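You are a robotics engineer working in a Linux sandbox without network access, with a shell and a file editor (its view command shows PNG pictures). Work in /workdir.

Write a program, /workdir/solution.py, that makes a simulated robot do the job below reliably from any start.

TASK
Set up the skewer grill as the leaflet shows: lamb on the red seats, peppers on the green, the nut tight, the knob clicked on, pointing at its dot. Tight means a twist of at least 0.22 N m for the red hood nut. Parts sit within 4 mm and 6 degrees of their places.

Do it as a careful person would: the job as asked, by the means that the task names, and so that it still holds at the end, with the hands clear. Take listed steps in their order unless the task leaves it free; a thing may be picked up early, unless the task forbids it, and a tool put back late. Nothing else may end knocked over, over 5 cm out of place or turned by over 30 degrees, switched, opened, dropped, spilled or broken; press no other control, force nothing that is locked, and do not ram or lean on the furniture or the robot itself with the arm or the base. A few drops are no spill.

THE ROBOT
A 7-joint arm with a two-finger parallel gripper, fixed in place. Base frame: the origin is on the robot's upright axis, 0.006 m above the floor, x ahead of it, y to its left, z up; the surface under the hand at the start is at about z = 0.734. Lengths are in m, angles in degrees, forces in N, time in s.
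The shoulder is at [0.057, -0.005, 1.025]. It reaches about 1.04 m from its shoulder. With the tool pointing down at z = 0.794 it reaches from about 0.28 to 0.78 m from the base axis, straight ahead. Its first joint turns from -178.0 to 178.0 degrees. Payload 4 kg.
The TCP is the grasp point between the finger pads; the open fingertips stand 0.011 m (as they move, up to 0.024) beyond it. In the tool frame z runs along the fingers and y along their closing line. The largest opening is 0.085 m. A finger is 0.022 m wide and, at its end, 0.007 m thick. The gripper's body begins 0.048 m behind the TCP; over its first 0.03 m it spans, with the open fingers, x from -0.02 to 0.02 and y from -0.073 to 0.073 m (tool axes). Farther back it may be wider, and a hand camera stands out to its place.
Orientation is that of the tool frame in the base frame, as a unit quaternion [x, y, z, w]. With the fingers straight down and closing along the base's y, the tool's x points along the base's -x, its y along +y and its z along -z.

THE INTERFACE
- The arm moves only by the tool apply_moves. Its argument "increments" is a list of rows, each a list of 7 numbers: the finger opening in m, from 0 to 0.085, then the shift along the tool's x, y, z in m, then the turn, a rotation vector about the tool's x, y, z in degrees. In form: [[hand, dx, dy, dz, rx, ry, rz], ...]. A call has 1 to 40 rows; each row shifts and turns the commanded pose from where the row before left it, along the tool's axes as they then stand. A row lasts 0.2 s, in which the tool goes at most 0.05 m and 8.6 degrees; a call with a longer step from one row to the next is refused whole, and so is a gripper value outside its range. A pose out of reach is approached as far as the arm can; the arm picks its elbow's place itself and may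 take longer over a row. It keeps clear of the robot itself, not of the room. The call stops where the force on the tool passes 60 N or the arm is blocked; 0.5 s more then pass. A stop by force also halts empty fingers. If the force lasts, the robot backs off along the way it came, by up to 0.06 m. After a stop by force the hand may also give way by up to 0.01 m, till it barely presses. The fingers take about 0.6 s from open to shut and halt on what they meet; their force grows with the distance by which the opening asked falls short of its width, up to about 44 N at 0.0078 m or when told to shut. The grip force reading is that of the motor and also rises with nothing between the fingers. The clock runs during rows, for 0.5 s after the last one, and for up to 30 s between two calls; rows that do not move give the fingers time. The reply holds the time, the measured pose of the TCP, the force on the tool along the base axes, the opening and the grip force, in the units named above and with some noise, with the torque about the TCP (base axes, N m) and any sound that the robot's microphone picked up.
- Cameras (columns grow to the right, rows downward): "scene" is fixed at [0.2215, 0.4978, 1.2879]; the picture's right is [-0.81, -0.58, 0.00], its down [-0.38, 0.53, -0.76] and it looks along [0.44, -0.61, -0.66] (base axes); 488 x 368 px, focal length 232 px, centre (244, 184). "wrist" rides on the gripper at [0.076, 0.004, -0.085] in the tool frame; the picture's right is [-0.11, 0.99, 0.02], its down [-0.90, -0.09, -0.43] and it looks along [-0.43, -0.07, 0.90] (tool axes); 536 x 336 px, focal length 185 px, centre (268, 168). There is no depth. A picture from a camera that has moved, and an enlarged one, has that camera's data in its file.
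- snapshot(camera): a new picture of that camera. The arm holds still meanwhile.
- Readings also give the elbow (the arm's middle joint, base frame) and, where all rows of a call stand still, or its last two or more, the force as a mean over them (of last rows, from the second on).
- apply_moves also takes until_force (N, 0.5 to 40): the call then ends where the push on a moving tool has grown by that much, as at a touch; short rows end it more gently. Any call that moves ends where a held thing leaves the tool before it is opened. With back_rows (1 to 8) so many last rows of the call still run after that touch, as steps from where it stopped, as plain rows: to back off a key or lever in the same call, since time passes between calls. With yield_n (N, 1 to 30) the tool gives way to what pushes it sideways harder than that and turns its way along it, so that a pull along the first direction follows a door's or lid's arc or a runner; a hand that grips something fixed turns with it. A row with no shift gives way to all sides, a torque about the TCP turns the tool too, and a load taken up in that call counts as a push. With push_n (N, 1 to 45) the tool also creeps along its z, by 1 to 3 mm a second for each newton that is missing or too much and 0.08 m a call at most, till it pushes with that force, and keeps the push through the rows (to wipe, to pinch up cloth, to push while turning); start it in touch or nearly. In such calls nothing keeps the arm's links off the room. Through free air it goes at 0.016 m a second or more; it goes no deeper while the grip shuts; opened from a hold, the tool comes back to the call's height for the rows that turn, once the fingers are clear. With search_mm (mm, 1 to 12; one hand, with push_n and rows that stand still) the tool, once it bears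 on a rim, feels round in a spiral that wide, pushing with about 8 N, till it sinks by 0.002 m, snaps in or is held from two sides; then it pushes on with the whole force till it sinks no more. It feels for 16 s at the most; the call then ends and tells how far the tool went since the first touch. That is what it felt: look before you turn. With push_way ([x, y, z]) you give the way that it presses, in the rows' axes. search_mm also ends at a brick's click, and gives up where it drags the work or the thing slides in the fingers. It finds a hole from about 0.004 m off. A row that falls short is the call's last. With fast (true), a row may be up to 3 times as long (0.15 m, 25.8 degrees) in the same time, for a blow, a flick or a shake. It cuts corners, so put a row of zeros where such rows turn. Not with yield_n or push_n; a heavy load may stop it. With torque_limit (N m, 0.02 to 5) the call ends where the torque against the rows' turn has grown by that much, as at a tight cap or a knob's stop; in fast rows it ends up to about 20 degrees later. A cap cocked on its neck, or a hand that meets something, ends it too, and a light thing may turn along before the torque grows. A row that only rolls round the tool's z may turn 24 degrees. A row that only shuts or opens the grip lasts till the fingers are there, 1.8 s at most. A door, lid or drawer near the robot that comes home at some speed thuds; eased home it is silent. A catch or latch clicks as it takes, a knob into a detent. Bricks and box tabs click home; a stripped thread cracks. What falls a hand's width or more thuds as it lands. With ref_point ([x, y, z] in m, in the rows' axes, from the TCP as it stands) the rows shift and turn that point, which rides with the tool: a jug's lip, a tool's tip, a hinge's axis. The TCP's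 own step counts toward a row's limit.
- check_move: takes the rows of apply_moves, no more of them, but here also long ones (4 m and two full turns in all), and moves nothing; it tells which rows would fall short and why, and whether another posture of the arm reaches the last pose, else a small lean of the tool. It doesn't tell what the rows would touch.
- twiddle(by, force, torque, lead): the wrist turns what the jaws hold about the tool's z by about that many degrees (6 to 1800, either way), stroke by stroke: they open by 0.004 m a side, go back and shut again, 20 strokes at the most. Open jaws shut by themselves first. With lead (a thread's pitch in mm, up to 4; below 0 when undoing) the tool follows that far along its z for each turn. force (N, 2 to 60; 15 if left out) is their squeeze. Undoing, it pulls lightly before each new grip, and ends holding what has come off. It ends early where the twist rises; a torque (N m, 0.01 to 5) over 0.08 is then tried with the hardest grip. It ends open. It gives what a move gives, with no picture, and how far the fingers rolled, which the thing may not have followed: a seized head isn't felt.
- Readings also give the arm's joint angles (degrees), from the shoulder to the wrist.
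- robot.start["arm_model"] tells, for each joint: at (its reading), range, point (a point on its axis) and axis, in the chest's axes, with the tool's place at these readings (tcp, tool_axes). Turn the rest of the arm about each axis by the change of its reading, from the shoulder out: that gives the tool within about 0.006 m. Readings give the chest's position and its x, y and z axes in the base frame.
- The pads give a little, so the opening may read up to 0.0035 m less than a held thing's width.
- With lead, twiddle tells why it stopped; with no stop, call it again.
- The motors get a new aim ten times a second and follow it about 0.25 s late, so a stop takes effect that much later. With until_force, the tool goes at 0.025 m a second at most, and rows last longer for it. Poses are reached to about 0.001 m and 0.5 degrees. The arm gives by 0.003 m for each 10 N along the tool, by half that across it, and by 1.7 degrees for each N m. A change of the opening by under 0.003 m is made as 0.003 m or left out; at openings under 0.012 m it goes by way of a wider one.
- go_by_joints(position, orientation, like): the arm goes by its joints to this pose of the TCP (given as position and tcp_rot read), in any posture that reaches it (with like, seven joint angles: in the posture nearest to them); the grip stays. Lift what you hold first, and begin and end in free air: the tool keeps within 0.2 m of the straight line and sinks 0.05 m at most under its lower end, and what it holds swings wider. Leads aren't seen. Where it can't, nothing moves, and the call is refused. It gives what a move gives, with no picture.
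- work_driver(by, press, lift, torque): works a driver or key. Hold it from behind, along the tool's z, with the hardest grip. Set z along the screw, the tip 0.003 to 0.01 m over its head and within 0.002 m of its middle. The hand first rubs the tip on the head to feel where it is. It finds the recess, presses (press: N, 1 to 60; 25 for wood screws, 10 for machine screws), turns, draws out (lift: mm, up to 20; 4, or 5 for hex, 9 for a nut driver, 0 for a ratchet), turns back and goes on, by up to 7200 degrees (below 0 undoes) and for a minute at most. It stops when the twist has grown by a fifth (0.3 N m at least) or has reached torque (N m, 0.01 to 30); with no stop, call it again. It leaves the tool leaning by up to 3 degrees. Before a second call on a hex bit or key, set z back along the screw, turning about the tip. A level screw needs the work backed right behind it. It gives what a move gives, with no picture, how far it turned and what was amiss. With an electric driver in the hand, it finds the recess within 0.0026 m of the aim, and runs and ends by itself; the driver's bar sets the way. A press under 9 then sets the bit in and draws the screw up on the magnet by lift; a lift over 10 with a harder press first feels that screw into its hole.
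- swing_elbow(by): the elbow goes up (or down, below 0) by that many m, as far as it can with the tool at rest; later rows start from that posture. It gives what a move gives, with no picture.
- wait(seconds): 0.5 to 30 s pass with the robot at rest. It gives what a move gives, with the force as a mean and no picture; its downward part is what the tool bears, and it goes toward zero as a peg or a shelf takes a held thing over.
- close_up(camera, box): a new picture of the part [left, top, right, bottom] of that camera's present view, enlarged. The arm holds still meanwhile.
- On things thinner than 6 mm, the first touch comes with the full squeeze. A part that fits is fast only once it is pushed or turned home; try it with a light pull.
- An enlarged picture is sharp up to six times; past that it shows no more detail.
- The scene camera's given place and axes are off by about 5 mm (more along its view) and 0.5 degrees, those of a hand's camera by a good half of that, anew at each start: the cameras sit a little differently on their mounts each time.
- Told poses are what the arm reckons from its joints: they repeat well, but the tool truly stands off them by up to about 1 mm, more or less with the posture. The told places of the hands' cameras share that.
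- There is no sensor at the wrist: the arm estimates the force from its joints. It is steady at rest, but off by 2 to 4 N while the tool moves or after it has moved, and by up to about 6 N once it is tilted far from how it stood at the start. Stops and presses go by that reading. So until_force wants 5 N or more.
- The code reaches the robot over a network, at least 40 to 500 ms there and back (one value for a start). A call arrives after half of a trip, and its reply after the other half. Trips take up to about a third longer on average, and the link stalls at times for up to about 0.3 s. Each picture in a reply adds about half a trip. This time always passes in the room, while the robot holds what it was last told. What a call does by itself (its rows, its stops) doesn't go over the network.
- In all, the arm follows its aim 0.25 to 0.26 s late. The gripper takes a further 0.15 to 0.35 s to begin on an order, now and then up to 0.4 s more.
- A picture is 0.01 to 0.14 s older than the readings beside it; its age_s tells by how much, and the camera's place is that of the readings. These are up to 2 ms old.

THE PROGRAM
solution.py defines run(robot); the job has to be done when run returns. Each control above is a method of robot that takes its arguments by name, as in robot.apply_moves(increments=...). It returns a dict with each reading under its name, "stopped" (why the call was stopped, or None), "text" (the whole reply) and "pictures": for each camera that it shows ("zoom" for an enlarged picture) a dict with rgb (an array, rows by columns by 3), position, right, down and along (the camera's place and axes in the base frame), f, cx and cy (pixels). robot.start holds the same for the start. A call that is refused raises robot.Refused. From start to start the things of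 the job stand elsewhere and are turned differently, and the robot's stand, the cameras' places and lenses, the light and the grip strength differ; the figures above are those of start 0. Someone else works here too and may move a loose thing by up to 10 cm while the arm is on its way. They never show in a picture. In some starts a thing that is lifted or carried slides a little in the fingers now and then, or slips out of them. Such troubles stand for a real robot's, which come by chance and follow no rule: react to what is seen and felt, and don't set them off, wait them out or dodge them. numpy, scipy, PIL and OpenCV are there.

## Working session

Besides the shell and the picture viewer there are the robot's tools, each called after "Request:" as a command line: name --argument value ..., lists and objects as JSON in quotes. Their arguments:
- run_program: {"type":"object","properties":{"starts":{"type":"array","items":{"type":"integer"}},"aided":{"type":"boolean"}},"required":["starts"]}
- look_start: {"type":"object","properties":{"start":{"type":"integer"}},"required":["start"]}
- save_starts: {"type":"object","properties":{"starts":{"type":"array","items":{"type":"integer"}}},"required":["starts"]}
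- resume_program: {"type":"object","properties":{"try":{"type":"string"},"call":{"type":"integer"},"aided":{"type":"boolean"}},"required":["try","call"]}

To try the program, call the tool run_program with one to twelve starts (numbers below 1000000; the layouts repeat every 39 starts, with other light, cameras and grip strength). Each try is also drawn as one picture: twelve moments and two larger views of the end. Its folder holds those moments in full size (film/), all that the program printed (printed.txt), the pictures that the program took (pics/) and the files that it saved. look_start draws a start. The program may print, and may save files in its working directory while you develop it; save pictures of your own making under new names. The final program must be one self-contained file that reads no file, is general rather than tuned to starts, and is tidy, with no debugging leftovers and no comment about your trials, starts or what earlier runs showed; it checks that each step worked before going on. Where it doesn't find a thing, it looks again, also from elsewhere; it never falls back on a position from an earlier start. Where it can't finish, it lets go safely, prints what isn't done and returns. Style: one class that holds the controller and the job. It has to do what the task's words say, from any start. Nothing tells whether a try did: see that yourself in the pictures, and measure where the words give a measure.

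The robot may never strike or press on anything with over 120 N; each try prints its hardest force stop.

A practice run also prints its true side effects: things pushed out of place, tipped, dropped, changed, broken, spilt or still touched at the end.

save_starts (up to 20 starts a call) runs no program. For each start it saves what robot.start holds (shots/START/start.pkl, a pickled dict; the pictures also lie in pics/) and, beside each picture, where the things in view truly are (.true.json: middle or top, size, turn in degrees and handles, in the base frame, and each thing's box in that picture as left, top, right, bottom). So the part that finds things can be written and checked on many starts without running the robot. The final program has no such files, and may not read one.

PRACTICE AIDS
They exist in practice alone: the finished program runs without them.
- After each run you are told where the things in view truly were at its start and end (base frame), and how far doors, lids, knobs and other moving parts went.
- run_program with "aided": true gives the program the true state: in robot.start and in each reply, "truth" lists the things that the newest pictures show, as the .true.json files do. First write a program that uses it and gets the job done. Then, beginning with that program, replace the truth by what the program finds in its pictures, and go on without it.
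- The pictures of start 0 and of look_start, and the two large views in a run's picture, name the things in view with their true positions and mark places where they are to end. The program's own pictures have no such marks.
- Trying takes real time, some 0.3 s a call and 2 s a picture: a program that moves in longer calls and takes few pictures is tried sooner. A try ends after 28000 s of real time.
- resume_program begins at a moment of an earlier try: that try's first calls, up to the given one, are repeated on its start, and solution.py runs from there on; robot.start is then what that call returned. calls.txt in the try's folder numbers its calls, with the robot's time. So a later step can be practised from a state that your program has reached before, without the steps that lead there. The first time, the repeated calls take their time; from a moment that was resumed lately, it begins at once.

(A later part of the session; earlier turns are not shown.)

View /workdir/start0/pics/000_scene.png

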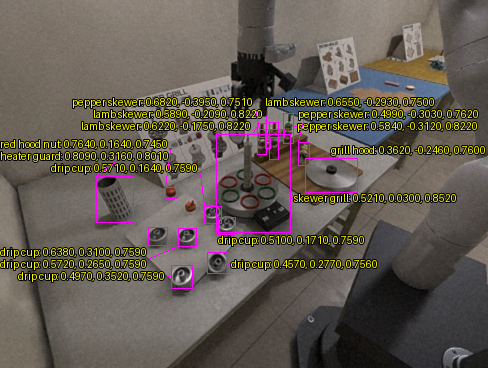

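```bash
cd /workdir; cat src/70_job.py
```

```text
    # ------------------------------------------------------------ taking and setting down

    def still_there(self, view, part):
        others = self.things(part)
        return (norm(middle_of(part) - self.position) > 0.16 or trace(view, part, others)[3].mean() < 0.6
                or edge_score([view], part, others) > 0.2 or refine([view], part, others).score > 0.42)

    def sight_again(self, plan):
        """A plan's loose part as it is seen from close by, provided that nothing has moved there."""
        part = plan.part
        others, view = self.things(part), self.shoot(corners(middle_of(part), 0.1), 0.45)
        seen = refine(part.views + [view], part, others, leeway(part.kind, 1.5))
        score, alone = edge_score([view], seen, others), refine([view], seen, others)
        self.note('pregrasp', seen.score, score, (middle_of(seen) - middle_of(part)) / MM)
        shifted = alone.score > score + 0.25 + 0.03 * self.setbacks and apparent_shift(view, seen, alone) > 2 * MM
        if score < 0.3 or shifted:
            self.failures.append((plan.stops[1], plan.axes))
            raise RuntimeError(f'the {part.kind.name} is not where it was')
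        ensure(all(self.still_there(view, other) for other in self.loose if other is not part),
               f'things near the {part.kind.name} are not where they were')
        return seen

    def firm_up(self, hold):
        """Shuts the fingers step by step while they barely squeeze."""
        while self.reply['finger_force'] < 10 and self.opening > hold.narrowest - 3 * MM:
            self.set_fingers(self.opening - 3.1 * MM)

    def close_on(self, hold):
        """Shuts the fingers as hard as a part bears; tells whether they met it."""
        self.set_fingers(hold.width - hold.kind.squeeze)
        self.firm_up(hold)
        return hold.narrowest < self.gap < hold.width + 2.5 * MM

    def grasp(self, plan, position, axes):
        """Goes in from a plan's stand-off and grips its part; backs out where that fails."""
        self.move(position - 0.045 * axes[:, 2], axes)
        for _ in range(2):  # the force reading may jump without a touch
            if norm(self.position - position) > 8 * MM and not self.feel_to(position):
                self.move(self.position - MM * axes[:, 2], axes)
        if norm(self.position - position) > 8 * MM or not self.close_on(plan.hold):
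            self.failures.append((position, axes))
            self.set_fingers(plan.hold.width + 2 * FINGER_ROOM)
            self.move(plan.stops[0])
            raise RuntimeError(f'the {plan.part.kind.name} was not gripped')

    def approach(self, plan):
        """Goes to a plan's stand-off and opens the fingers for its grip."""
        self.travel(plan)
        self.set_fingers(plan.hold.width + 2 * FINGER_ROOM)
        self.doubt = middle_of(plan.part)

    def take(self, plan):
        """Goes to a part, makes sure where it lies, grips and lifts it."""
        part, hold = plan.part, plan.hold
        self.approach(plan)
        seen = self.sight_again(plan)
        position, axes = moved_along(plan.stops[1], plan.axes, part, seen)
        self.grasp(plan, position, axes)
        self.forget(part)
        self.held = changed(hold, origin=hold.origin + (position - self.position) @ self.axes * (X + Z))
        lifted = self.aim[0] + plan.stops[2] - plan.stops[1]
        if not self.move(lifted, speed=0.025, until_force=12):
            self.move(position, speed=0.025, until_force=2 * TOUCH + 12)
            self.let_go()
            raise RuntimeError(f'the {part.kind.name} is caught')
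        view = self.check_hold()
        if part.kind in SKEWERS and hold.grip.final:  # its point may have stayed down
            self.held = min(self.held, sight_point([view], self.held), key=lambda held: self.axes[2] @ held.origin)

    def hand_view(self):
        """A picture of the held part, with the camera given in the tool frame."""
        self.settle()
        balls = hull_balls(carried(self.held, self.position, self.axes))
        view = self.shoot(np.vstack([corners(ball[:3], ball[3] + 0.02) for ball in balls]), 0.3)
        return changed(view, eye=self.camera.eye, axes=self.camera.axes)

    def check_hold(self):
        """Looks how the held part sits in the fingers."""
        self.firm_up(self.held)
        view = self.hand_view()
        before = self.held  # self.note(
        self.held = sight_hold(view, self.held)
        self.note('hold', self.held.score, (self.held.origin - before.origin) / MM, rotation_vector(self.held.axes @ before.axes.T))
        return view

    def check_point(self, hover):
        """Looks where a held skewer's point is, against a bare background near the hovering pose."""
        offsets = spread_over(np.zeros(3), 0.24, 0.04, (0, 0.05, 0.1))
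        positions, axes = hover.stops[0] + offsets, np.tile(hover.axes, (len(offsets), 1, 1))
        point = self.held.origin
        sight = ball_row(self.camera.eye, point + 0.35 * unit(point - self.camera.eye), 0.01)
        clutter = [solid for part in self.things() for solid in solids_of(part)]
        costs = 10 * norm(offsets) + 5 * ramp(clearance(sight, positions, axes, clutter), 0.02, 0)
        costs[clearance(self.hand(), positions, axes, self.solids()) < 0.02] = np.inf
        self.travel(required(self.best_posture(positions[None], axes, costs), 'there is no room to look at the skewer'))
        views, before = [self.check_hold()], self.held
        self.held = sight_point(views, before)
        if self.held.score < 0.55:
            self.move(self.aim[0] + 0.015 * Z)
            views.append(self.hand_view())
            self.held = sight_point(views, before)
        self.held = sight_point(views, sight_hold(views[-1], self.held))
        self.note('point', self.held.score, (self.held.origin - before.origin) @ before.axes / MM)
        if self.held.score < 0.25:
            self.held = before
            raise RuntimeError("the skewer's point is out of sight")

    def let_go(self):
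        """Opens the fingers and draws the hand back."""
        self.held = None
        self.doubt = self.position
        self.set_fingers(self.gap + 9 * MM)
        self.move(self.aim[0] - 0.055 * self.aim[1][:, 2], speed=0.06)
        self.settle()

    def park(self):
        """Lays the held part down on a free spot and looks how it came to rest."""
        plan = required(self.plan_park(), f'there is no room to lay the {self.held.kind.name} down')
        self.travel(plan)
        self.feel_to(plan.stops[1] - 3 * MM * Z, slow=0.025)
        self.let_go()
        self.search(middle_of(plan.part), 0.1)

    # ------------------------------------------------------------ fitting parts to the grill

    def grill_near(self, point):
        """The grill as a picture from here shows it about a point, and that picture."""
        view = self.shoot(corners(point, 0.09), 0.5)
        grill, others = self.assembly()
        others += [carried(self.held, *self.tool_in(view))] if self.held else []
        if trace(view, grill, others)[3].sum() < 80:
            return self.grill, view
        seen = refine([view], grill, others, (1, 1, 0, 0, 0, 0.2))
        self.note('grill', seen.score, trace(view, grill, others)[3].sum(), (seen.origin - grill.origin) / MM)
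        if seen.score < 0.25 or norm(seen.origin - grill.origin) > 4 * MM:
            raise RuntimeError('the grill is not where it was')
        return seen, view

    def height_over(self, target):
        return (carried(self.held, self.position, self.axes).origin - target.origin)[2]

    def line_up(self, place):
        """Brings the held part upright and right over its place, by sight; gives the tool's goal."""
        excuse = f'the {place.kind.name} cannot be fitted as it is held'
        if place.kind in SKEWERS:
            self.check_point(required(self.plan_fit(self.held, place), excuse))
        self.travel(required(self.plan_fit(self.held, place), excuse))
        self.check_hold()
        target = self.target(place)
        target.origin = in_room(self.grill_near(target.origin)[0], place.origin)
        axes = swing(self.aim[1] @ self.held.axes[:, 2], Z) @ self.aim[1]
        if not place.kind.round:
            axes = target.axes @ self.held.axes.T
        rise = (place.kind.entry * target.scale + 6) * MM
        if not self.feel_to(target.origin + rise * Z - axes @ self.held.origin, axes):
            raise RuntimeError(f'the {place.kind.name} met something over its place')
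        self.settle()
        return self.aim[0] + target.origin - carried(self.held, self.position, self.axes).origin, axes

    def press_down(self, force, **options):
        self.rows(np.zeros((6, 6)), push_n=force, push_way=(-self.axes[2]).tolist(), **options)

    def clicked(self):
        return 'snap' in self.sounds or 'click' in self.sounds

    def insert(self, place):
        """Lowers the held part into its place; tells whether it went home, and else lifts it again."""
        position, axes = self.line_up(place)
        target, above = self.target(place), self.aim[0]
        self.sounds = ''
        if self.feel_to(position + max(place.kind.entry * target.scale - 6, 0) * MM * Z, slow=0.02):
            self.feel_to(position - 7 * MM * Z, slow=0.014)
        self.note('height', self.height_over(target) / MM)
        if place.kind is NUT or (self.height_over(target) > 5 * MM and place.kind not in SKEWERS):
            self.press_down(10, search_mm=4)
            self.feel_to(self.position - (self.height_over(target) + 7 * MM) * Z, axes)
            self.note('searched', self.height_over(target) / MM)
        height = self.height_over(target)
        home = -6 * MM < height < 5 * MM
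        place.fast = home and place.kind is KNOB and self.clicked()
        if not home:
            self.failures.append((position, axes))
            self.move(self.position * (X + Y) + (above[2] + 0.01) * Z, axes, 0.04)
            ensure(height > 0, f'the {place.kind.name} missed its place')
        return home

    def confirm(self, place):
        """Lets go of a part and looks that it sits in its place."""
        self.sounds = ''
        self.let_go()
        place.done = True
        view = self.shoot(corners(middle_of(self.target(place)), 0.04 + place.kind.size), 0.4)
        ensure(self.sits(place, [view]) and 'thud' not in self.sounds,
               f'the {place.kind.name} does not seem to sit in its place')

    def quarter_turn(self, plan, position, place):
        """One stroke on the nut; tells whether the twist of a tight nut ended it. A nut that tips is lifted off."""
        self.move(position, plan.axes @ about(Z, -45))
        if not self.close_on(plan.hold):
            if self.gap > plan.hold.narrowest and self.feel_to(plan.stops[0]):
                self.held, place.done, place.origin = plan.hold, False, NUT_REST
                self.check_hold()
            raise RuntimeError('the nut is not square between the fingers')
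        self.move(position - THREAD_LEAD / 4 * Z, plan.axes @ about(Z, 45), torque_limit=TIGHT)
        return 'torque' in str(self.reply['stopped'])

    def tighten(self, place):
        """Screws the nut down its stud from straight above, until the twist has ended three strokes in a row."""
        plan = required(self.plan_pick(self.target(place), SCREWING_GRIP, place), 'the nut cannot be reached')
        self.approach(plan)
        ensure(self.sits(place, [self.shoot(corners(plan.stops[1], 0.05), 0.3)]), 'the nut is not on its stud')
        ensure(self.feel_to(plan.stops[1]), 'the fingers met something over the nut')
        offset, ends = plan.stops[1] - plan.part.origin, [False]
        while not all(ends[-3:]):
            ensure(len(ends) < 45, 'the nut did not come tight')
            position = self.target(place).origin + offset
            ends.append(self.quarter_turn(plan, position, place))
            offset = offset + (self.position - position) * (X + Y) / 3  # the grip draws the hand towards the stud
            place.origin = np.maximum(place.origin - THREAD_LEAD / 4 * Z, NUT_SEAT)
            self.set_fingers(self.gap + 9 * MM)
        place.origin = NUT_SEAT
        self.confirm(place)
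        place.fast = True

    def sight_knob(self, place):
        """The knob on its shaft as it is seen from three sides, and the turn that would bring it to its dot."""
        target = self.target(place)
        views = self.pictures_of(corners(middle_of(target), 0.04), 0.2, 0.22, FROM_CLOSE_BY)
        knob = sight_pointer(views, target, self.things(place))
        self.note('pointer', knob.score, (knob.origin - target.origin) / MM, rotation_vector(target.axes @ knob.axes.T)[2])
        self.doubt = target.origin
        ensure(knob.score > 0.3, 'the knob is not on its shaft')
        return knob, rotation_vector(target.axes @ knob.axes.T)[2]

    def reach_for(self, knob, grips, place):
        plan = required(cheapest(self.plan_pick(knob, grip, place) for grip in grips if grip.final),
                        'the knob cannot be reached')
        self.approach(plan)
        return plan

    def press_home(self, knob, place):
        """Presses on the knob's top with shut fingers, harder and harder until it clicks."""
        plan = self.reach_for(knob, PRESSES, place)
        self.set_fingers(0)
        self.sounds = ''
        self.move(plan.stops[1] + 8 * MM * Z, speed=0.05)
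        self.feel_to(plan.stops[1] - 6 * MM * Z)
        self.note('top', (self.position - plan.stops[1]) / MM, plan.cost, plan.hold.axes[:, 2])
        for force in (14, 22, 32, 45):
            if not self.clicked():
                self.press_down(force)
        place.fast = self.clicked()
        self.move(self.aim[0] + 8 * MM * Z, speed=0.02)
        self.let_go()
        if not place.fast:
            self.failures.append((plan.stops[1], plan.axes))
            raise RuntimeError('the knob did not click on')

    def click_on(self, place):
        """Turns the knob on its shaft towards its dot; once it is seen to point there, presses it home."""
        knob, turn = self.sight_knob(place)
        if abs(turn) < min(2 + self.setbacks / 4, 4.5):
            self.press_home(knob, place)
            return
        plan = self.reach_for(knob, KNOB.grips, place)
        self.grasp(plan, plan.stops[1], plan.axes)
        self.move(*moved_along(*self.aim, knob, changed(knob, axes=about(Z, np.clip(turn, -15, 15)) @ knob.axes)))
        self.let_go()

    # ------------------------------------------------------------ the job

    def open_places(self):
        return [place for place in self.places if not place.done or (place.kind in (NUT, KNOB) and not place.fast)]

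    def next_step(self):
        return min([place.step for place in self.open_places()], default=np.inf)

    def step(self):
        """Fits one more part, in the leaflet's order, or brings one nearer to that."""
        places = [place for place in self.open_places() if place.step == self.next_step()]
        if places[0].done:
            (self.tighten if places[0].kind is NUT else self.click_on)(places[0])
            return
        plan = self.plan_step(places)
        if np.isinf(plan.cost):
            self.loose = [part for part in self.loose if all(part.kind is not place.kind for place in places)]
            raise RuntimeError(f'no {places[0].kind.name} can be gripped')
        self.note('PLAN', plan.part.kind.name, plan.part.origin, plan.cost, plan.place and plan.place.origin, plan.hold.axes[:, 2])
        self.take(plan)
        if not plan.place:
            self.regrips += 1
            self.park()
            return
        ensure(any(self.insert(plan.place) for _ in range(3)), f'the {plan.part.kind.name} did not go home')
        self.confirm(plan.place)
        if len(places) == 1 and plan.part.kind in SKEWERS:
            self.inspect()

    def free_hand(self):
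        """Lays down what the hand holds, or takes it back from what it is at."""
        if self.held:
            self.park()
        elif clearance(finger_balls(self.gap), self.position[None], self.axes[None], self.solids())[0] < 5 * MM:
            self.let_go()

    def recover(self):
        """Frees the hand and looks anew at what may have changed."""
        doubt = self.doubt
        self.free_hand()
        self.inspect()
        if doubt is not None:
            self.search(doubt, 0.17)
        if self.anything_missing():
            self.search_table()
        if self.setbacks >= 3:
            self.search_closely()
        self.doubt = None

    def work(self):
        """Goes through the steps; after a mishap it takes stock and goes on, as long as that gets it further."""
        upset, least = False, np.inf
        while self.setbacks < PATIENCE and (not self.places or self.open_places() or upset):
            try:
                self.save()
                if not self.places:
                    self.survey()
                    self.note(' '.join('%s:%.2f/%.0f'%(p.kind.name[:3],p.score,angle_between(p.axes[:,2],Z)) for p in self.things()), self.grill.scale)
                    upset = False
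                elif upset:
                    self.recover()
                    upset = False
                else:
                    self.step()
            except (RuntimeError, self.robot.Refused) as mishap:
                print(f'Mishap: {mishap}.')
                self.note('MISHAP', mishap)
                upset = True
            left = len(self.open_places()) if self.places else np.inf
            self.setbacks += 1
            if left < least:
                least, self.setbacks, self.regrips = left, 0, 0

    def leave(self):
        """Sets down what the hand may still hold, looks the work over and takes the hand clear of it."""
        try:
            self.free_hand()
            if self.places:
                self.look_over()
                self.face(middle_of(self.grill), 0, 30, 0.5)
        except (RuntimeError, self.robot.Refused):
            if self.held:
                self.held = None
                self.feel_to(self.position * (X + Y) + self.grill.origin * Z)
                self.let_go()
            self.move(self.position + 0.1 * Z, until_force=2 * TOUCH)

    def run(self):
        self.work()
        self.leave()
        undone = [place.kind.name for place in self.open_places()] if self.places else ['everything']
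        print('Not done: ' + ', '.join(undone) if undone else 'The grill is set up.')


def run(robot):
    GrillJob(robot).run()
```

```bash
cd /workdir && cat src/50_arm.py src/65_plan.py
```

```text
# ---------------------------------------------------------------- the robot at work

def carried(part, position, axes):
    """A part that is given in a frame, seen from outside that frame."""
    return changed(part, origin=position + axes @ part.origin, axes=axes @ part.axes)


def moved_along(position, axes, part, moved):
    """A pose after it has moved as a part did."""
    turn = moved.axes @ part.axes.T
    return moved.origin + turn @ (position - part.origin), turn @ axes


def holding(part, grip):
    """A part in the tool frame, as a grip holds it."""
    width = grip.width * part.scale
    tcp = grip.height * part.scale * Z + grip.tool[:, 2] * (grip.depth * part.scale - fingertip(width))
    return changed(part, origin=-tcp @ grip.tool, axes=grip.tool.T, grip=grip, width=width,
                   narrowest=width - grip.slack)


def laid(held, spot, azimuth, lean):
    """A held part as it would touch a level spot, leaning away from the hand and towards an azimuth."""
    axes = about(Z, azimuth) @ about(Y, lean) @ about(Z, -azimuth_of(held.axes[2]))
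    rims = np.array([(-radius, 0, z) for radius, *ends in held.kind.hull for z in ends]) * MM
    height = np.max((held.kind.middle - rims) @ direction(0, lean)) * held.scale
    return placed(held.kind, spot + height * Z, axes, held.scale)


def fingertip_height(position, axes):
    return position[..., 2] + 0.02 * axes[..., 2, 2] - 0.011 * np.abs(axes[..., 2, 0])


def cheapest(plans):
    return min(plans, key=lambda plan: plan.cost)


def ensure(condition, complaint):
    if not condition:
        raise RuntimeError(complaint)


def required(plan, complaint):
    ensure(np.isfinite(plan.cost), complaint)
    return plan


def ring(centre, radius):
    return centre + radius * direction(turns(12))


def corners(centre, radius):
    return centre + np.column_stack(grid(*[(-radius, radius)] * 3)) * 0.75


class GrillJob:
    """The robot's controller and the job."""

    def __init__(self, robot):
        self.robot = robot
        start = robot.start
        self.arm = upright_arm(start['arm_model'], np.array(start['chest position']))
        self.errors = np.zeros(13)
        self.palette = self.grill = self.table = self.held = self.doubt = None
        self.sounds, self.setbacks, self.regrips = '', 0, 0
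        self.read(start)
        self.aim = (self.position, self.axes)
        self.opening = OPEN
        camera = view_of(start['pictures']['wrist'], np.zeros((2, 7, 3)))
        tool = np.array(start['chest axes']).T @ np.array(start['arm_model']['tool_axes']).T
        self.camera = corrected(changed(camera, told_eye=(camera.told_eye - self.position) @ tool,
                                        told_axes=tool.T @ camera.told_axes), self.errors)
        self.body = body_balls(self.camera.eye - 0.04 * self.camera.axes[:, 2])
        self.stand = [cylinder(self.arm.point[0], Z, 0.06, -0.5, 0.2), box(Z - 0.54 * X, np.eye(3), (0.5, 0.5, 1)),
                      box(self.arm.point[0] - 0.35 * Z, np.eye(3), (0.12, 0.2, 0.2))]
        self.fixed, self.loose, self.unknown, self.flats = [], [], [], []
        self.places, self.failures = [], []
        self.twists = itertools.cycle((0, 0, 0, 25, -25, 12, -15))

    # ------------------------------------------------------------ what is where

    def target(self, place):
        """The part that belongs in a place, as it would sit there."""
        return thing(place.kind, in_room(self.grill, place.origin), self.grill.axes @ about(Z, 180), self.grill.scale)

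    def fitted(self, but=None):
        return [self.target(place) for place in self.places if place.done and place is not but]

    def assembly(self):
        """The grill as one shape with the parts that sit snugly on it, and the other things."""
        snug = CUP, GUARD, HOOD
        pieces = [changed(piece, at=piece.at + place.origin) for place in self.places
                  if place.done and place.kind in snug for piece in place.kind.shape]
        kind = changed(GRILL, shape=GRILL.shape + GRILL_DETAILS + pieces, paint=np.zeros((0, 7)))
        return changed(self.grill, kind=kind), [part for part in self.fitted() if part.kind not in snug]

    def things(self, but=None):
        return [part for part in [self.grill] * bool(self.grill) + self.fixed + self.fitted(but) + self.loose
                if part is not but]

    def solids(self, but=None):
        return self.unknown + self.stand + [solid for part in [self.table] * bool(self.table) + self.things(but)
                                            for solid in solids_of(part)]

    def hand(self):
        """The hand and what it holds as balls in the tool frame."""
        return np.vstack([finger_balls(self.gap), self.body] + ([hull_balls(self.held)] if self.held else []))

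    # ------------------------------------------------------------ moving

    def read(self, reply):
        self.reply = reply
        self.joints = np.array(reply['joint angles'])
        turned, shift = arm_error(joint_lines(self.arm, self.joints), self.errors[6:])
        self.position = turned @ reply['position'] + shift
        self.axes = turned @ Rotation.from_quat(reply['tcp_rot']).as_matrix()
        self.gap = reply['finger_gap']
        self.sounds += str(reply.get('heard', ''))
        if reply.get('stopped'):
            self.aim = (self.position, self.axes)
        if self.held and (self.gap < self.held.narrowest or 'left the tool' in str(reply['stopped'])):
            name, self.held, self.doubt = self.held.kind.name, None, self.position
            raise RuntimeError(f'the {name} slipped out of the fingers')
        return reply

    def rows(self, steps, **options):
        """Runs rows of shift and turn; tells whether they ran to their end."""
        reply = self.read(self.robot.apply_moves(
            increments=[[float(self.opening), *map(float, step)] for step in steps], **options))
        if 'push_n' in options:
            self.aim = (self.position, self.axes)
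        return not reply['stopped']

    def move(self, position, axes=None, speed=0.1, **options):
        """A straight move of the tool; tells whether it got there."""
        start, now = self.aim
        axes = now if axes is None else axes
        turn = rotation_vector(now.T @ axes)
        count = int(max(norm(position - start) / (0.2 * speed), norm(turn) / 7.6)) + 1
        steps, reached = [], start
        for i, goal in enumerate(np.linspace(start, position, count + 1)[1:]):
            tool = now @ rotation(turn * i / count)
            shift = np.round((goal - reached) @ tool, 4)  # the robot takes whole tenths of a millimetre
            steps.append(np.append(shift, turn / count))
            reached = reached + tool @ shift
        self.aim = (position, axes)
        return all(self.rows(steps[first:first + 40], **options) for first in range(0, count, 40))

    def feel_to(self, position, axes=None, slow=0.012):
        """A straight move that is slow at its end and stops at a touch; tells whether it got there."""
        way = position - self.aim[0]
        return ((norm(way) < 1.4 * slow or self.move(position - slow * unit(way), axes, 0.025, until_force=TOUCH))
                and self.move(position, axes, 0.01, until_force=TOUCH))

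    def set_fingers(self, opening):
        self.opening = np.clip(opening, 0, OPEN)
        self.rows(np.zeros((1, 6)))

    def posture_clearance(self, joints, balls, solids):
        """The gap of the hand and the forearm to the solids in each posture."""
        positions, axes, elbow, wrist = forward(self.arm, joints)
        forearm = ball_row((0, 0, 0), (0, 0, 0.315), 0.065)
        return np.minimum(clearance(balls, positions, axes, solids),
                          clearance(forearm, wrist, frame(elbow - wrist), solids))

    def ladders(self, joints):
        """Rows of postures that lead from a given one with the tool going up or drawing back."""
        position, axes, _, _ = forward(self.arm, joints)
        found = [[tuple(joints)]]
        for way, distances in ((Z, (0.06, 0.13, 0.21, 0.3, 0.4)), (-axes[:, 2], (0.07, 0.16, 0.27))):
            ladder = found[0]
            for distance in distances:
                ladder = ladder + [tuple(nudged(self.arm, np.array(ladder[-1]), position + distance * way, axes))]
                found.append(ladder)
        return found

    def route(self, goal):
        """Postures by way of which the arm gets to a goal posture without touching anything."""
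        balls, solids = self.hand(), self.solids()

        def gaps_at(joints):
            """The gaps to the room that may hold things, and those to the known things."""
            return np.array([self.posture_clearance(joints, balls, group)
                             for group in (self.unknown, solids[len(self.unknown):])])

        ends = np.array([self.joints, goal])
        end_gaps, end_places = gaps_at(ends)[:, None], forward(self.arm, ends)[0]

        @functools.cache
        def margin(a, b):
            """The least gap on a stretch, leaving out where it widens from that at the route's ends."""
            way = np.linspace(a, b, int(norm(np.subtract(a, b) * LEVERS) / 4) + 4)[1:-1]
            gaps, away = gaps_at(way), norm(forward(self.arm, way)[0][:, None] - end_places)
            return gaps[gaps < np.min(end_gaps - 0.3 * np.abs(end_gaps) - MM + 0.15 * away, -1)].min(initial=1)

        paths = []
        for out, back in itertools.product(self.ladders(self.joints), self.ladders(goal)):
            tucked = (out[-1][0] + back[-1][0]) / 2, 5, 0, 65, 0, 80, (out[-1][6] + back[-1][6]) / 2
            facing_ahead = [(0, *out[-1][1:]), (0, *back[-1][1:])]
            paths += [out + middle + back[::-1] for middle in ([], [tucked], facing_ahead)]
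        paths.sort(key=lambda path: norm(np.diff(path, axis=0) * LEVERS).sum())
        for needed, path in itertools.product((0.028, 0.016, 0.008, 0.003), paths):
            if all(margin(a, b) >= needed for a, b in itertools.pairwise(path)):
                kept = path[:1]
                for via, after in itertools.pairwise(path[1:]):
                    if margin(kept[-1], after) < needed:
                        kept.append(via)
                return np.array(kept[1:])
        raise RuntimeError('the arm has no free way')

    def by_joints(self, joints, position, axes):
        """Asks for a move by the joints; tells whether it was accepted."""
        turned, shift = arm_error(joint_lines(self.arm, joints), self.errors[6:])
        try:
            reply = self.robot.go_by_joints(position=((position - shift) @ turned).tolist(), like=joints.tolist(),
                                            orientation=Rotation.from_matrix(turned.T @ axes).as_quat().tolist())
        except self.robot.Refused:
            return False
        self.aim = (position, axes)
        ensure(not self.read(reply)['stopped'], 'the arm was stopped on its way')
        return True

    def swing_to(self, joints, position, axes, halvings=3):
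        """A move by the joints; it is made in halves where it bulges far from the straight line or is refused."""
        if self.held:
            self.firm_up(self.held)
        half = (self.joints + joints) / 2
        midway, midway_axes, _, _ = forward(self.arm, half)
        bulge, sag = norm(midway - (self.position + position) / 2), min(self.position[2], position[2]) - midway[2]
        if bulge < 0.14 and sag < 0.03 and self.by_joints(joints, position, axes):
            return
        if halvings:
            self.swing_to(half, midway, midway_axes, halvings - 1)
            self.swing_to(joints, position, axes, halvings - 1)
        else:
            ensure(bulge < 0.01 and self.move(position, axes), 'the arm cannot go the planned way')

    def travel(self, plan):
        """Goes to the first stop of a plan."""
        for via in self.route(plan.joints):
            self.swing_to(via, *forward(self.arm, via)[:2])
        self.swing_to(plan.joints, plan.stops[0], plan.axes)

    def best_posture(self, stops, axes, costs):
        """Of several straight paths through 'stops' (stops x paths), the cheapest and how to begin it."""
        kept = np.argsort(costs)[:min(np.isfinite(costs).sum(), 1500 // len(stops))]
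        if not len(kept):
            return NO_PLAN
        joints = np.array([postures(self.arm, stop[kept], axes[kept]) for stop in stops])
        swept = np.nan_to_num(np.abs(np.diff(joints, axis=0, prepend=joints[:1])).max((0, 3)))
        costs = (costs[kept] + strain(self.arm, joints).max(0) + (swept / 45) ** 4
                 + np.nan_to_num(np.abs(joints[0] - self.joints).max(-1)) / 200)
        posture, path = np.unravel_index(np.argsort(costs, axis=None)[:30], costs.shape)
        cheap = np.nan_to_num(joints[:, posture, path]).reshape(-1, 7)
        gaps = self.posture_clearance(cheap, self.body[:1], self.solids())
        costs = np.where(gaps.reshape(len(stops), -1).min(0) > 0.005, costs[posture, path], np.inf)
        best = costs.argmin()
        index = kept[path[best]]
        return Record(cost=costs[best], index=index, joints=joints[0, posture[best], path[best]],
                      stops=stops[:, index], axes=axes[index])

    # ------------------------------------------------------------ looking

    def close_up(self, corner, extent, size):
        bounds = np.append(corner, np.minimum(corner + extent, size))
        return self.robot.close_up(camera='wrist', box=bounds.tolist())['pictures']['zoom']

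    def shoot(self, points, grain):
        """A picture that holds the points, tiled from close-ups so that a pixel spans about 'grain' (mm)."""
        size = np.array(self.camera.rgb.shape[1::-1], float)
        pixels, depth = project(self.camera, (points - self.position) @ self.axes)
        low, high = np.clip(pixels.min(0), 0, size - 1), np.clip(pixels.max(0) + 1, 1, size)
        zoom = np.clip(depth.mean() / self.camera.f / (grain * MM), 1, 6)
        tiles = np.clip(np.ceil((high - low) * zoom / size - 0.25), 1, 2)
        zoom = min(np.min(tiles * size / (high - low)), 6)
        tiles = np.minimum(tiles, np.floor(zoom + 0.25))
        step = size / max(zoom, tiles.max())
        corner = np.clip((low + high - tiles * step) / 2, 0, np.maximum(size - tiles * step, 0))
        pictures = [[self.close_up(corner + step * (column, row), step, size) for column in range(int(tiles[0]))]
                    for row in range(int(tiles[1]))]
        view = corrected(view_of(pictures[0][0], joint_lines(self.arm, self.joints)), self.errors)
        view.rgb = np.uint8(joined([joined([np.float32(tile['rgb']) for tile in row], 1) for row in pictures], 0) + 0.5)
        view.distance = depth.mean()
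        position, axes = self.tool_in(view)
        balls = np.vstack([finger_balls(self.gap), self.body[:3]])
        view.free = outside_balls(view, position + balls[:, :3] @ axes.T, balls[:, 3] + MM)
        self.palette = self.palette or palette_of(view, spread_over(points.mean(0), 0.33, 0.008))
        return changed(view, edges=edge_field(view.rgb, 0.9), colours=classify(view.rgb, self.palette), fields={})

    def tool_in(self, view):
        axes = view.axes @ self.camera.axes.T
        return view.eye - axes @ self.camera.eye, axes

    def settle(self):
        return self.read(self.robot.wait(seconds=0.5))

    def face(self, target, azimuth, lean, distance, roll=None, sight=(-0.14, 0, 1)):
        """Brings the camera to see a target, as nearly as can be from the given side (0: the robot's)."""
        azimuths, leans, spins, scales = grid(turns(12), np.arange(5, 62, 8), turns(24), (1, 1.25))
        ways, bearing = direction(azimuths + azimuth_of(target), leans), azimuth_of(target)
        axes = frame(-ways, direction(bearing)) @ about(Z, spins) @ frame(np.array(sight), X).T
        positions = target + ways * (distance * scales)[:, None] - axes @ self.camera.eye
        costs = angle_between(ways, direction(bearing + 180 + azimuth, lean)) / 5 + 10 * (scales - 1)
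        if roll is not None:
            costs += angle_between(axes[:, :, 1], direction(bearing - 90 + roll)) / 10
        costs[clearance(self.hand(), positions, axes, self.solids()) < 0.028] = np.inf
        self.travel(required(self.best_posture(positions[None], axes, costs), 'there is no place to look from'))
        self.settle()

    def look(self, points, grain, *stance, **options):
        self.face(points.mean(0), *stance, **options)
        return self.shoot(points, grain)


    # ------------------------------------------------------------ planning

    def crowding(self, gap, stops, axes, but=None):
        """For each path of the hand, the cost of coming near things; infinite where it would hit one."""
        solids = self.solids(but)
        floors, others = ([solid for solid in solids if wide == (not solid.round and solid.half[:2].min() > 0.1)]
                          for wide in (True, False))
        way = np.concatenate([np.linspace(a, b, int(norm(b - a).max() / 0.03) + 2)[1:]
                              for a, b in itertools.pairwise(stops)] + [stops[:1]])
        poses = way.reshape(-1, 3), np.tile(axes, (len(way), 1, 1))
        costs = 0
        for balls, group, least, ample in ((finger_balls(gap), floors, -2, 2), (finger_balls(gap), others, -4, 7),
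                                           (self.body, solids, 3, 22)):
            gaps = clearance(balls, *poses, group, ample * MM).reshape(len(way), -1).min(0) / MM
            costs = costs + np.where(gaps > least, 14 * ramp(gaps, ample, least) ** 3, np.inf)
        return costs

    def plan_pick(self, part, grip, place=None):
        """The best way to take a loose part with a grip: stand-off, grip and lifted place."""
        hold, poses = holding(part, grip), [part, turned_over(part)] if part.kind is GUARD else [part]
        spins = about(Z, turns(24 if part.kind.round else 1))
        axes = np.concatenate([pose.axes @ about(Z, azimuth_of(pose.axes[2]) * part.kind.round) @ spins @ hold.axes.T
                               for pose in poses])
        positions = np.repeat([pose.origin for pose in poses], len(spins), 0) - axes @ hold.origin
        positions, axes = positions[axes[:, 2, 2] < -0.15], axes[axes[:, 2, 2] < -0.15]
        if not len(axes):
            return NO_PLAN
        up = part.axes[:, 2] if part.axes[2, 2] > 0.97 else Z
        stops = np.array([positions - 0.065 * axes[..., 2], positions, positions + 0.055 * up])
        costs = self.crowding(hold.width + 2 * FINGER_ROOM, stops, axes, place or part)
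        costs += 3 * np.abs(axes[:, 2, 1]) + grip.cost + self.ill_omen(positions, axes)
        return changed(self.best_posture(stops, axes, costs), part=part, hold=hold)

    def ill_omen(self, positions, axes):
        """The cost of tool poses for being like ones that have failed there, or for reaching as low."""
        costs = 0
        for position, tried in self.failures:
            likeness = ((axes[..., 1] @ tried[:, 1]) * (axes[..., 2] @ tried[:, 2])) ** 8
            as_low = fingertip_height(positions, axes) < fingertip_height(position, tried) + 4 * MM
            costs = costs + (norm(positions - position) < 0.025) * (5 * likeness + 4 * as_low)
        return costs

    def plan_put(self, hold, target, rise, but=None):
        """The best way to set a held part down as the target stands: hover, release and stand-off."""
        axes = target.axes @ about(Z, turns(24 if target.kind.round else 1)) @ hold.axes.T
        positions = target.origin - axes @ hold.origin
        stops = np.array([positions + rise * Z, positions, positions - 0.055 * axes[..., 2]])
        costs = self.crowding(hold.width + 8 * MM, stops, axes, but)
        return self.best_posture(stops, axes, costs + self.ill_omen(positions, axes))

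    def plan_fit(self, hold, place):
        return self.plan_put(hold, self.target(place), (hold.kind.entry * hold.scale + 20) * MM)

    def free_spots(self, room):
        """Handy places on the table or the board that have this much room about them."""
        spots = in_room(self.table, np.column_stack(grid(np.arange(-0.36, 0, 0.03), np.arange(-0.48, 0.5, 0.03), 0)))
        plate = solids_of(self.fixed[1])[0]
        inside = np.min(plate.half[:2] - np.abs((spots - plate.centre) @ plate.axes[:, :2]), 1)
        spots[inside > 0] += 2 * plate.half[2] * Z
        spots = np.vstack([spots[np.abs(inside) > room / 2]] + self.flats)
        gaps = np.min([distance_to(solid, spots + 0.02 * Z) for solid in self.solids()
                       if solid.round or solid.half[:2].min() < 0.1], 0)
        merits = (np.minimum(gaps, room) * 10 - np.abs(norm(spots[:, :2]) - 0.58) - 0.5 * norm(spots - self.position)
                  + 0.1 * (np.arange(len(spots))[::-1] < len(self.flats)))
        return spots[distinct(merits, spots, 0.08, 10)]

    def prospects(self, part):
        """For each grip, the cost of fitting a part so held to its farthest open place, or else of regripping it."""
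        place = max((place for place in self.places if place.kind is part.kind),
                    key=lambda place: norm(self.target(place).origin) - place.done)
        options = []
        for grip in part.kind.grips:
            cost = self.plan_fit(holding(part, grip), place).cost if grip.final else np.inf
            options.append(Record(grip=grip, cost=cost, place=place) if np.isfinite(cost)
                           else Record(grip=grip, cost=REGRIP * (1 + self.regrips), place=None))
        return place, options

    def best_pick(self, options, bound=np.inf):
        """Of several options (a part, a grip and the cost of what follows), the cheapest with its pick."""
        best = NO_PLAN
        for option in sorted(options, key=lambda option: option.cost + option.grip.cost):
            if option.cost + option.grip.cost + 0.5 < min(best.cost, bound):
                pick = self.plan_pick(option.part, option.grip)
                best = cheapest([best, changed(pick, cost=option.cost + pick.cost, place=option.place)])
        return best

    def plan_park(self):
        """The best way to lay the held part down so that it can then be gripped better."""
        held, kind, best = self.held, self.held.kind, NO_PLAN
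        options = [option for option in self.prospects(held)[1] if option.place]
        enough = 5 + min([option.cost + option.grip.cost for option in options], default=REGRIP)
        for lean, spot in itertools.product(kind.lays, self.free_spots(0.04 + 1.4 * kind.size)):
            for heading in (0, 40, -40, 80, -80, 130, -130, 180) if lean % 180 or not kind.round else (0,):
                azimuth, cost = azimuth_of(-spot) + heading, (lean / 25) ** 2
                part = laid(held, spot, azimuth, round(lean / 90) * 90)
                if best.cost < enough + cost or any(clash(part, other) > 4 * MM for other in self.things()):
                    continue
                plan = self.plan_put(held, laid(held, spot, azimuth, lean), 0.05)
                cost += plan.cost
                if cost < best.cost:
                    pick = self.best_pick([changed(option, part=part) for option in options], best.cost - cost)
                    best = cheapest([best, changed(plan, cost=cost + min(pick.cost, enough + REGRIP), part=part)])
        return best

    def burden(self, part):
        """The cost of what a part would drag along when it is lifted."""
        depths = [max(clash(changed(part, origin=part.origin + rise * Z), other) for rise in (0.012, 0.025, 0.04))
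                  for other in self.loose if other is not part]
        return np.maximum(np.array(depths) / MM - 2, 0).sum()

    def plan_step(self, places):
        """Which part to take next and how, and its place; None for that where it must be regripped first."""
        options = []
        for kind in {place.kind.name: place.kind for place in places}.values():
            parts = [(part, self.burden(part)) for part in self.loose if part.kind is kind]
            if parts:
                place, prospects = self.prospects(parts[0][0])
                nearness = -20 * norm(self.target(place).origin[:2])
                options += [changed(option, part=part, cost=option.cost + nearness + burden)
                            for option, (part, burden) in itertools.product(prospects, parts)]
        return self.best_pick(options)
```

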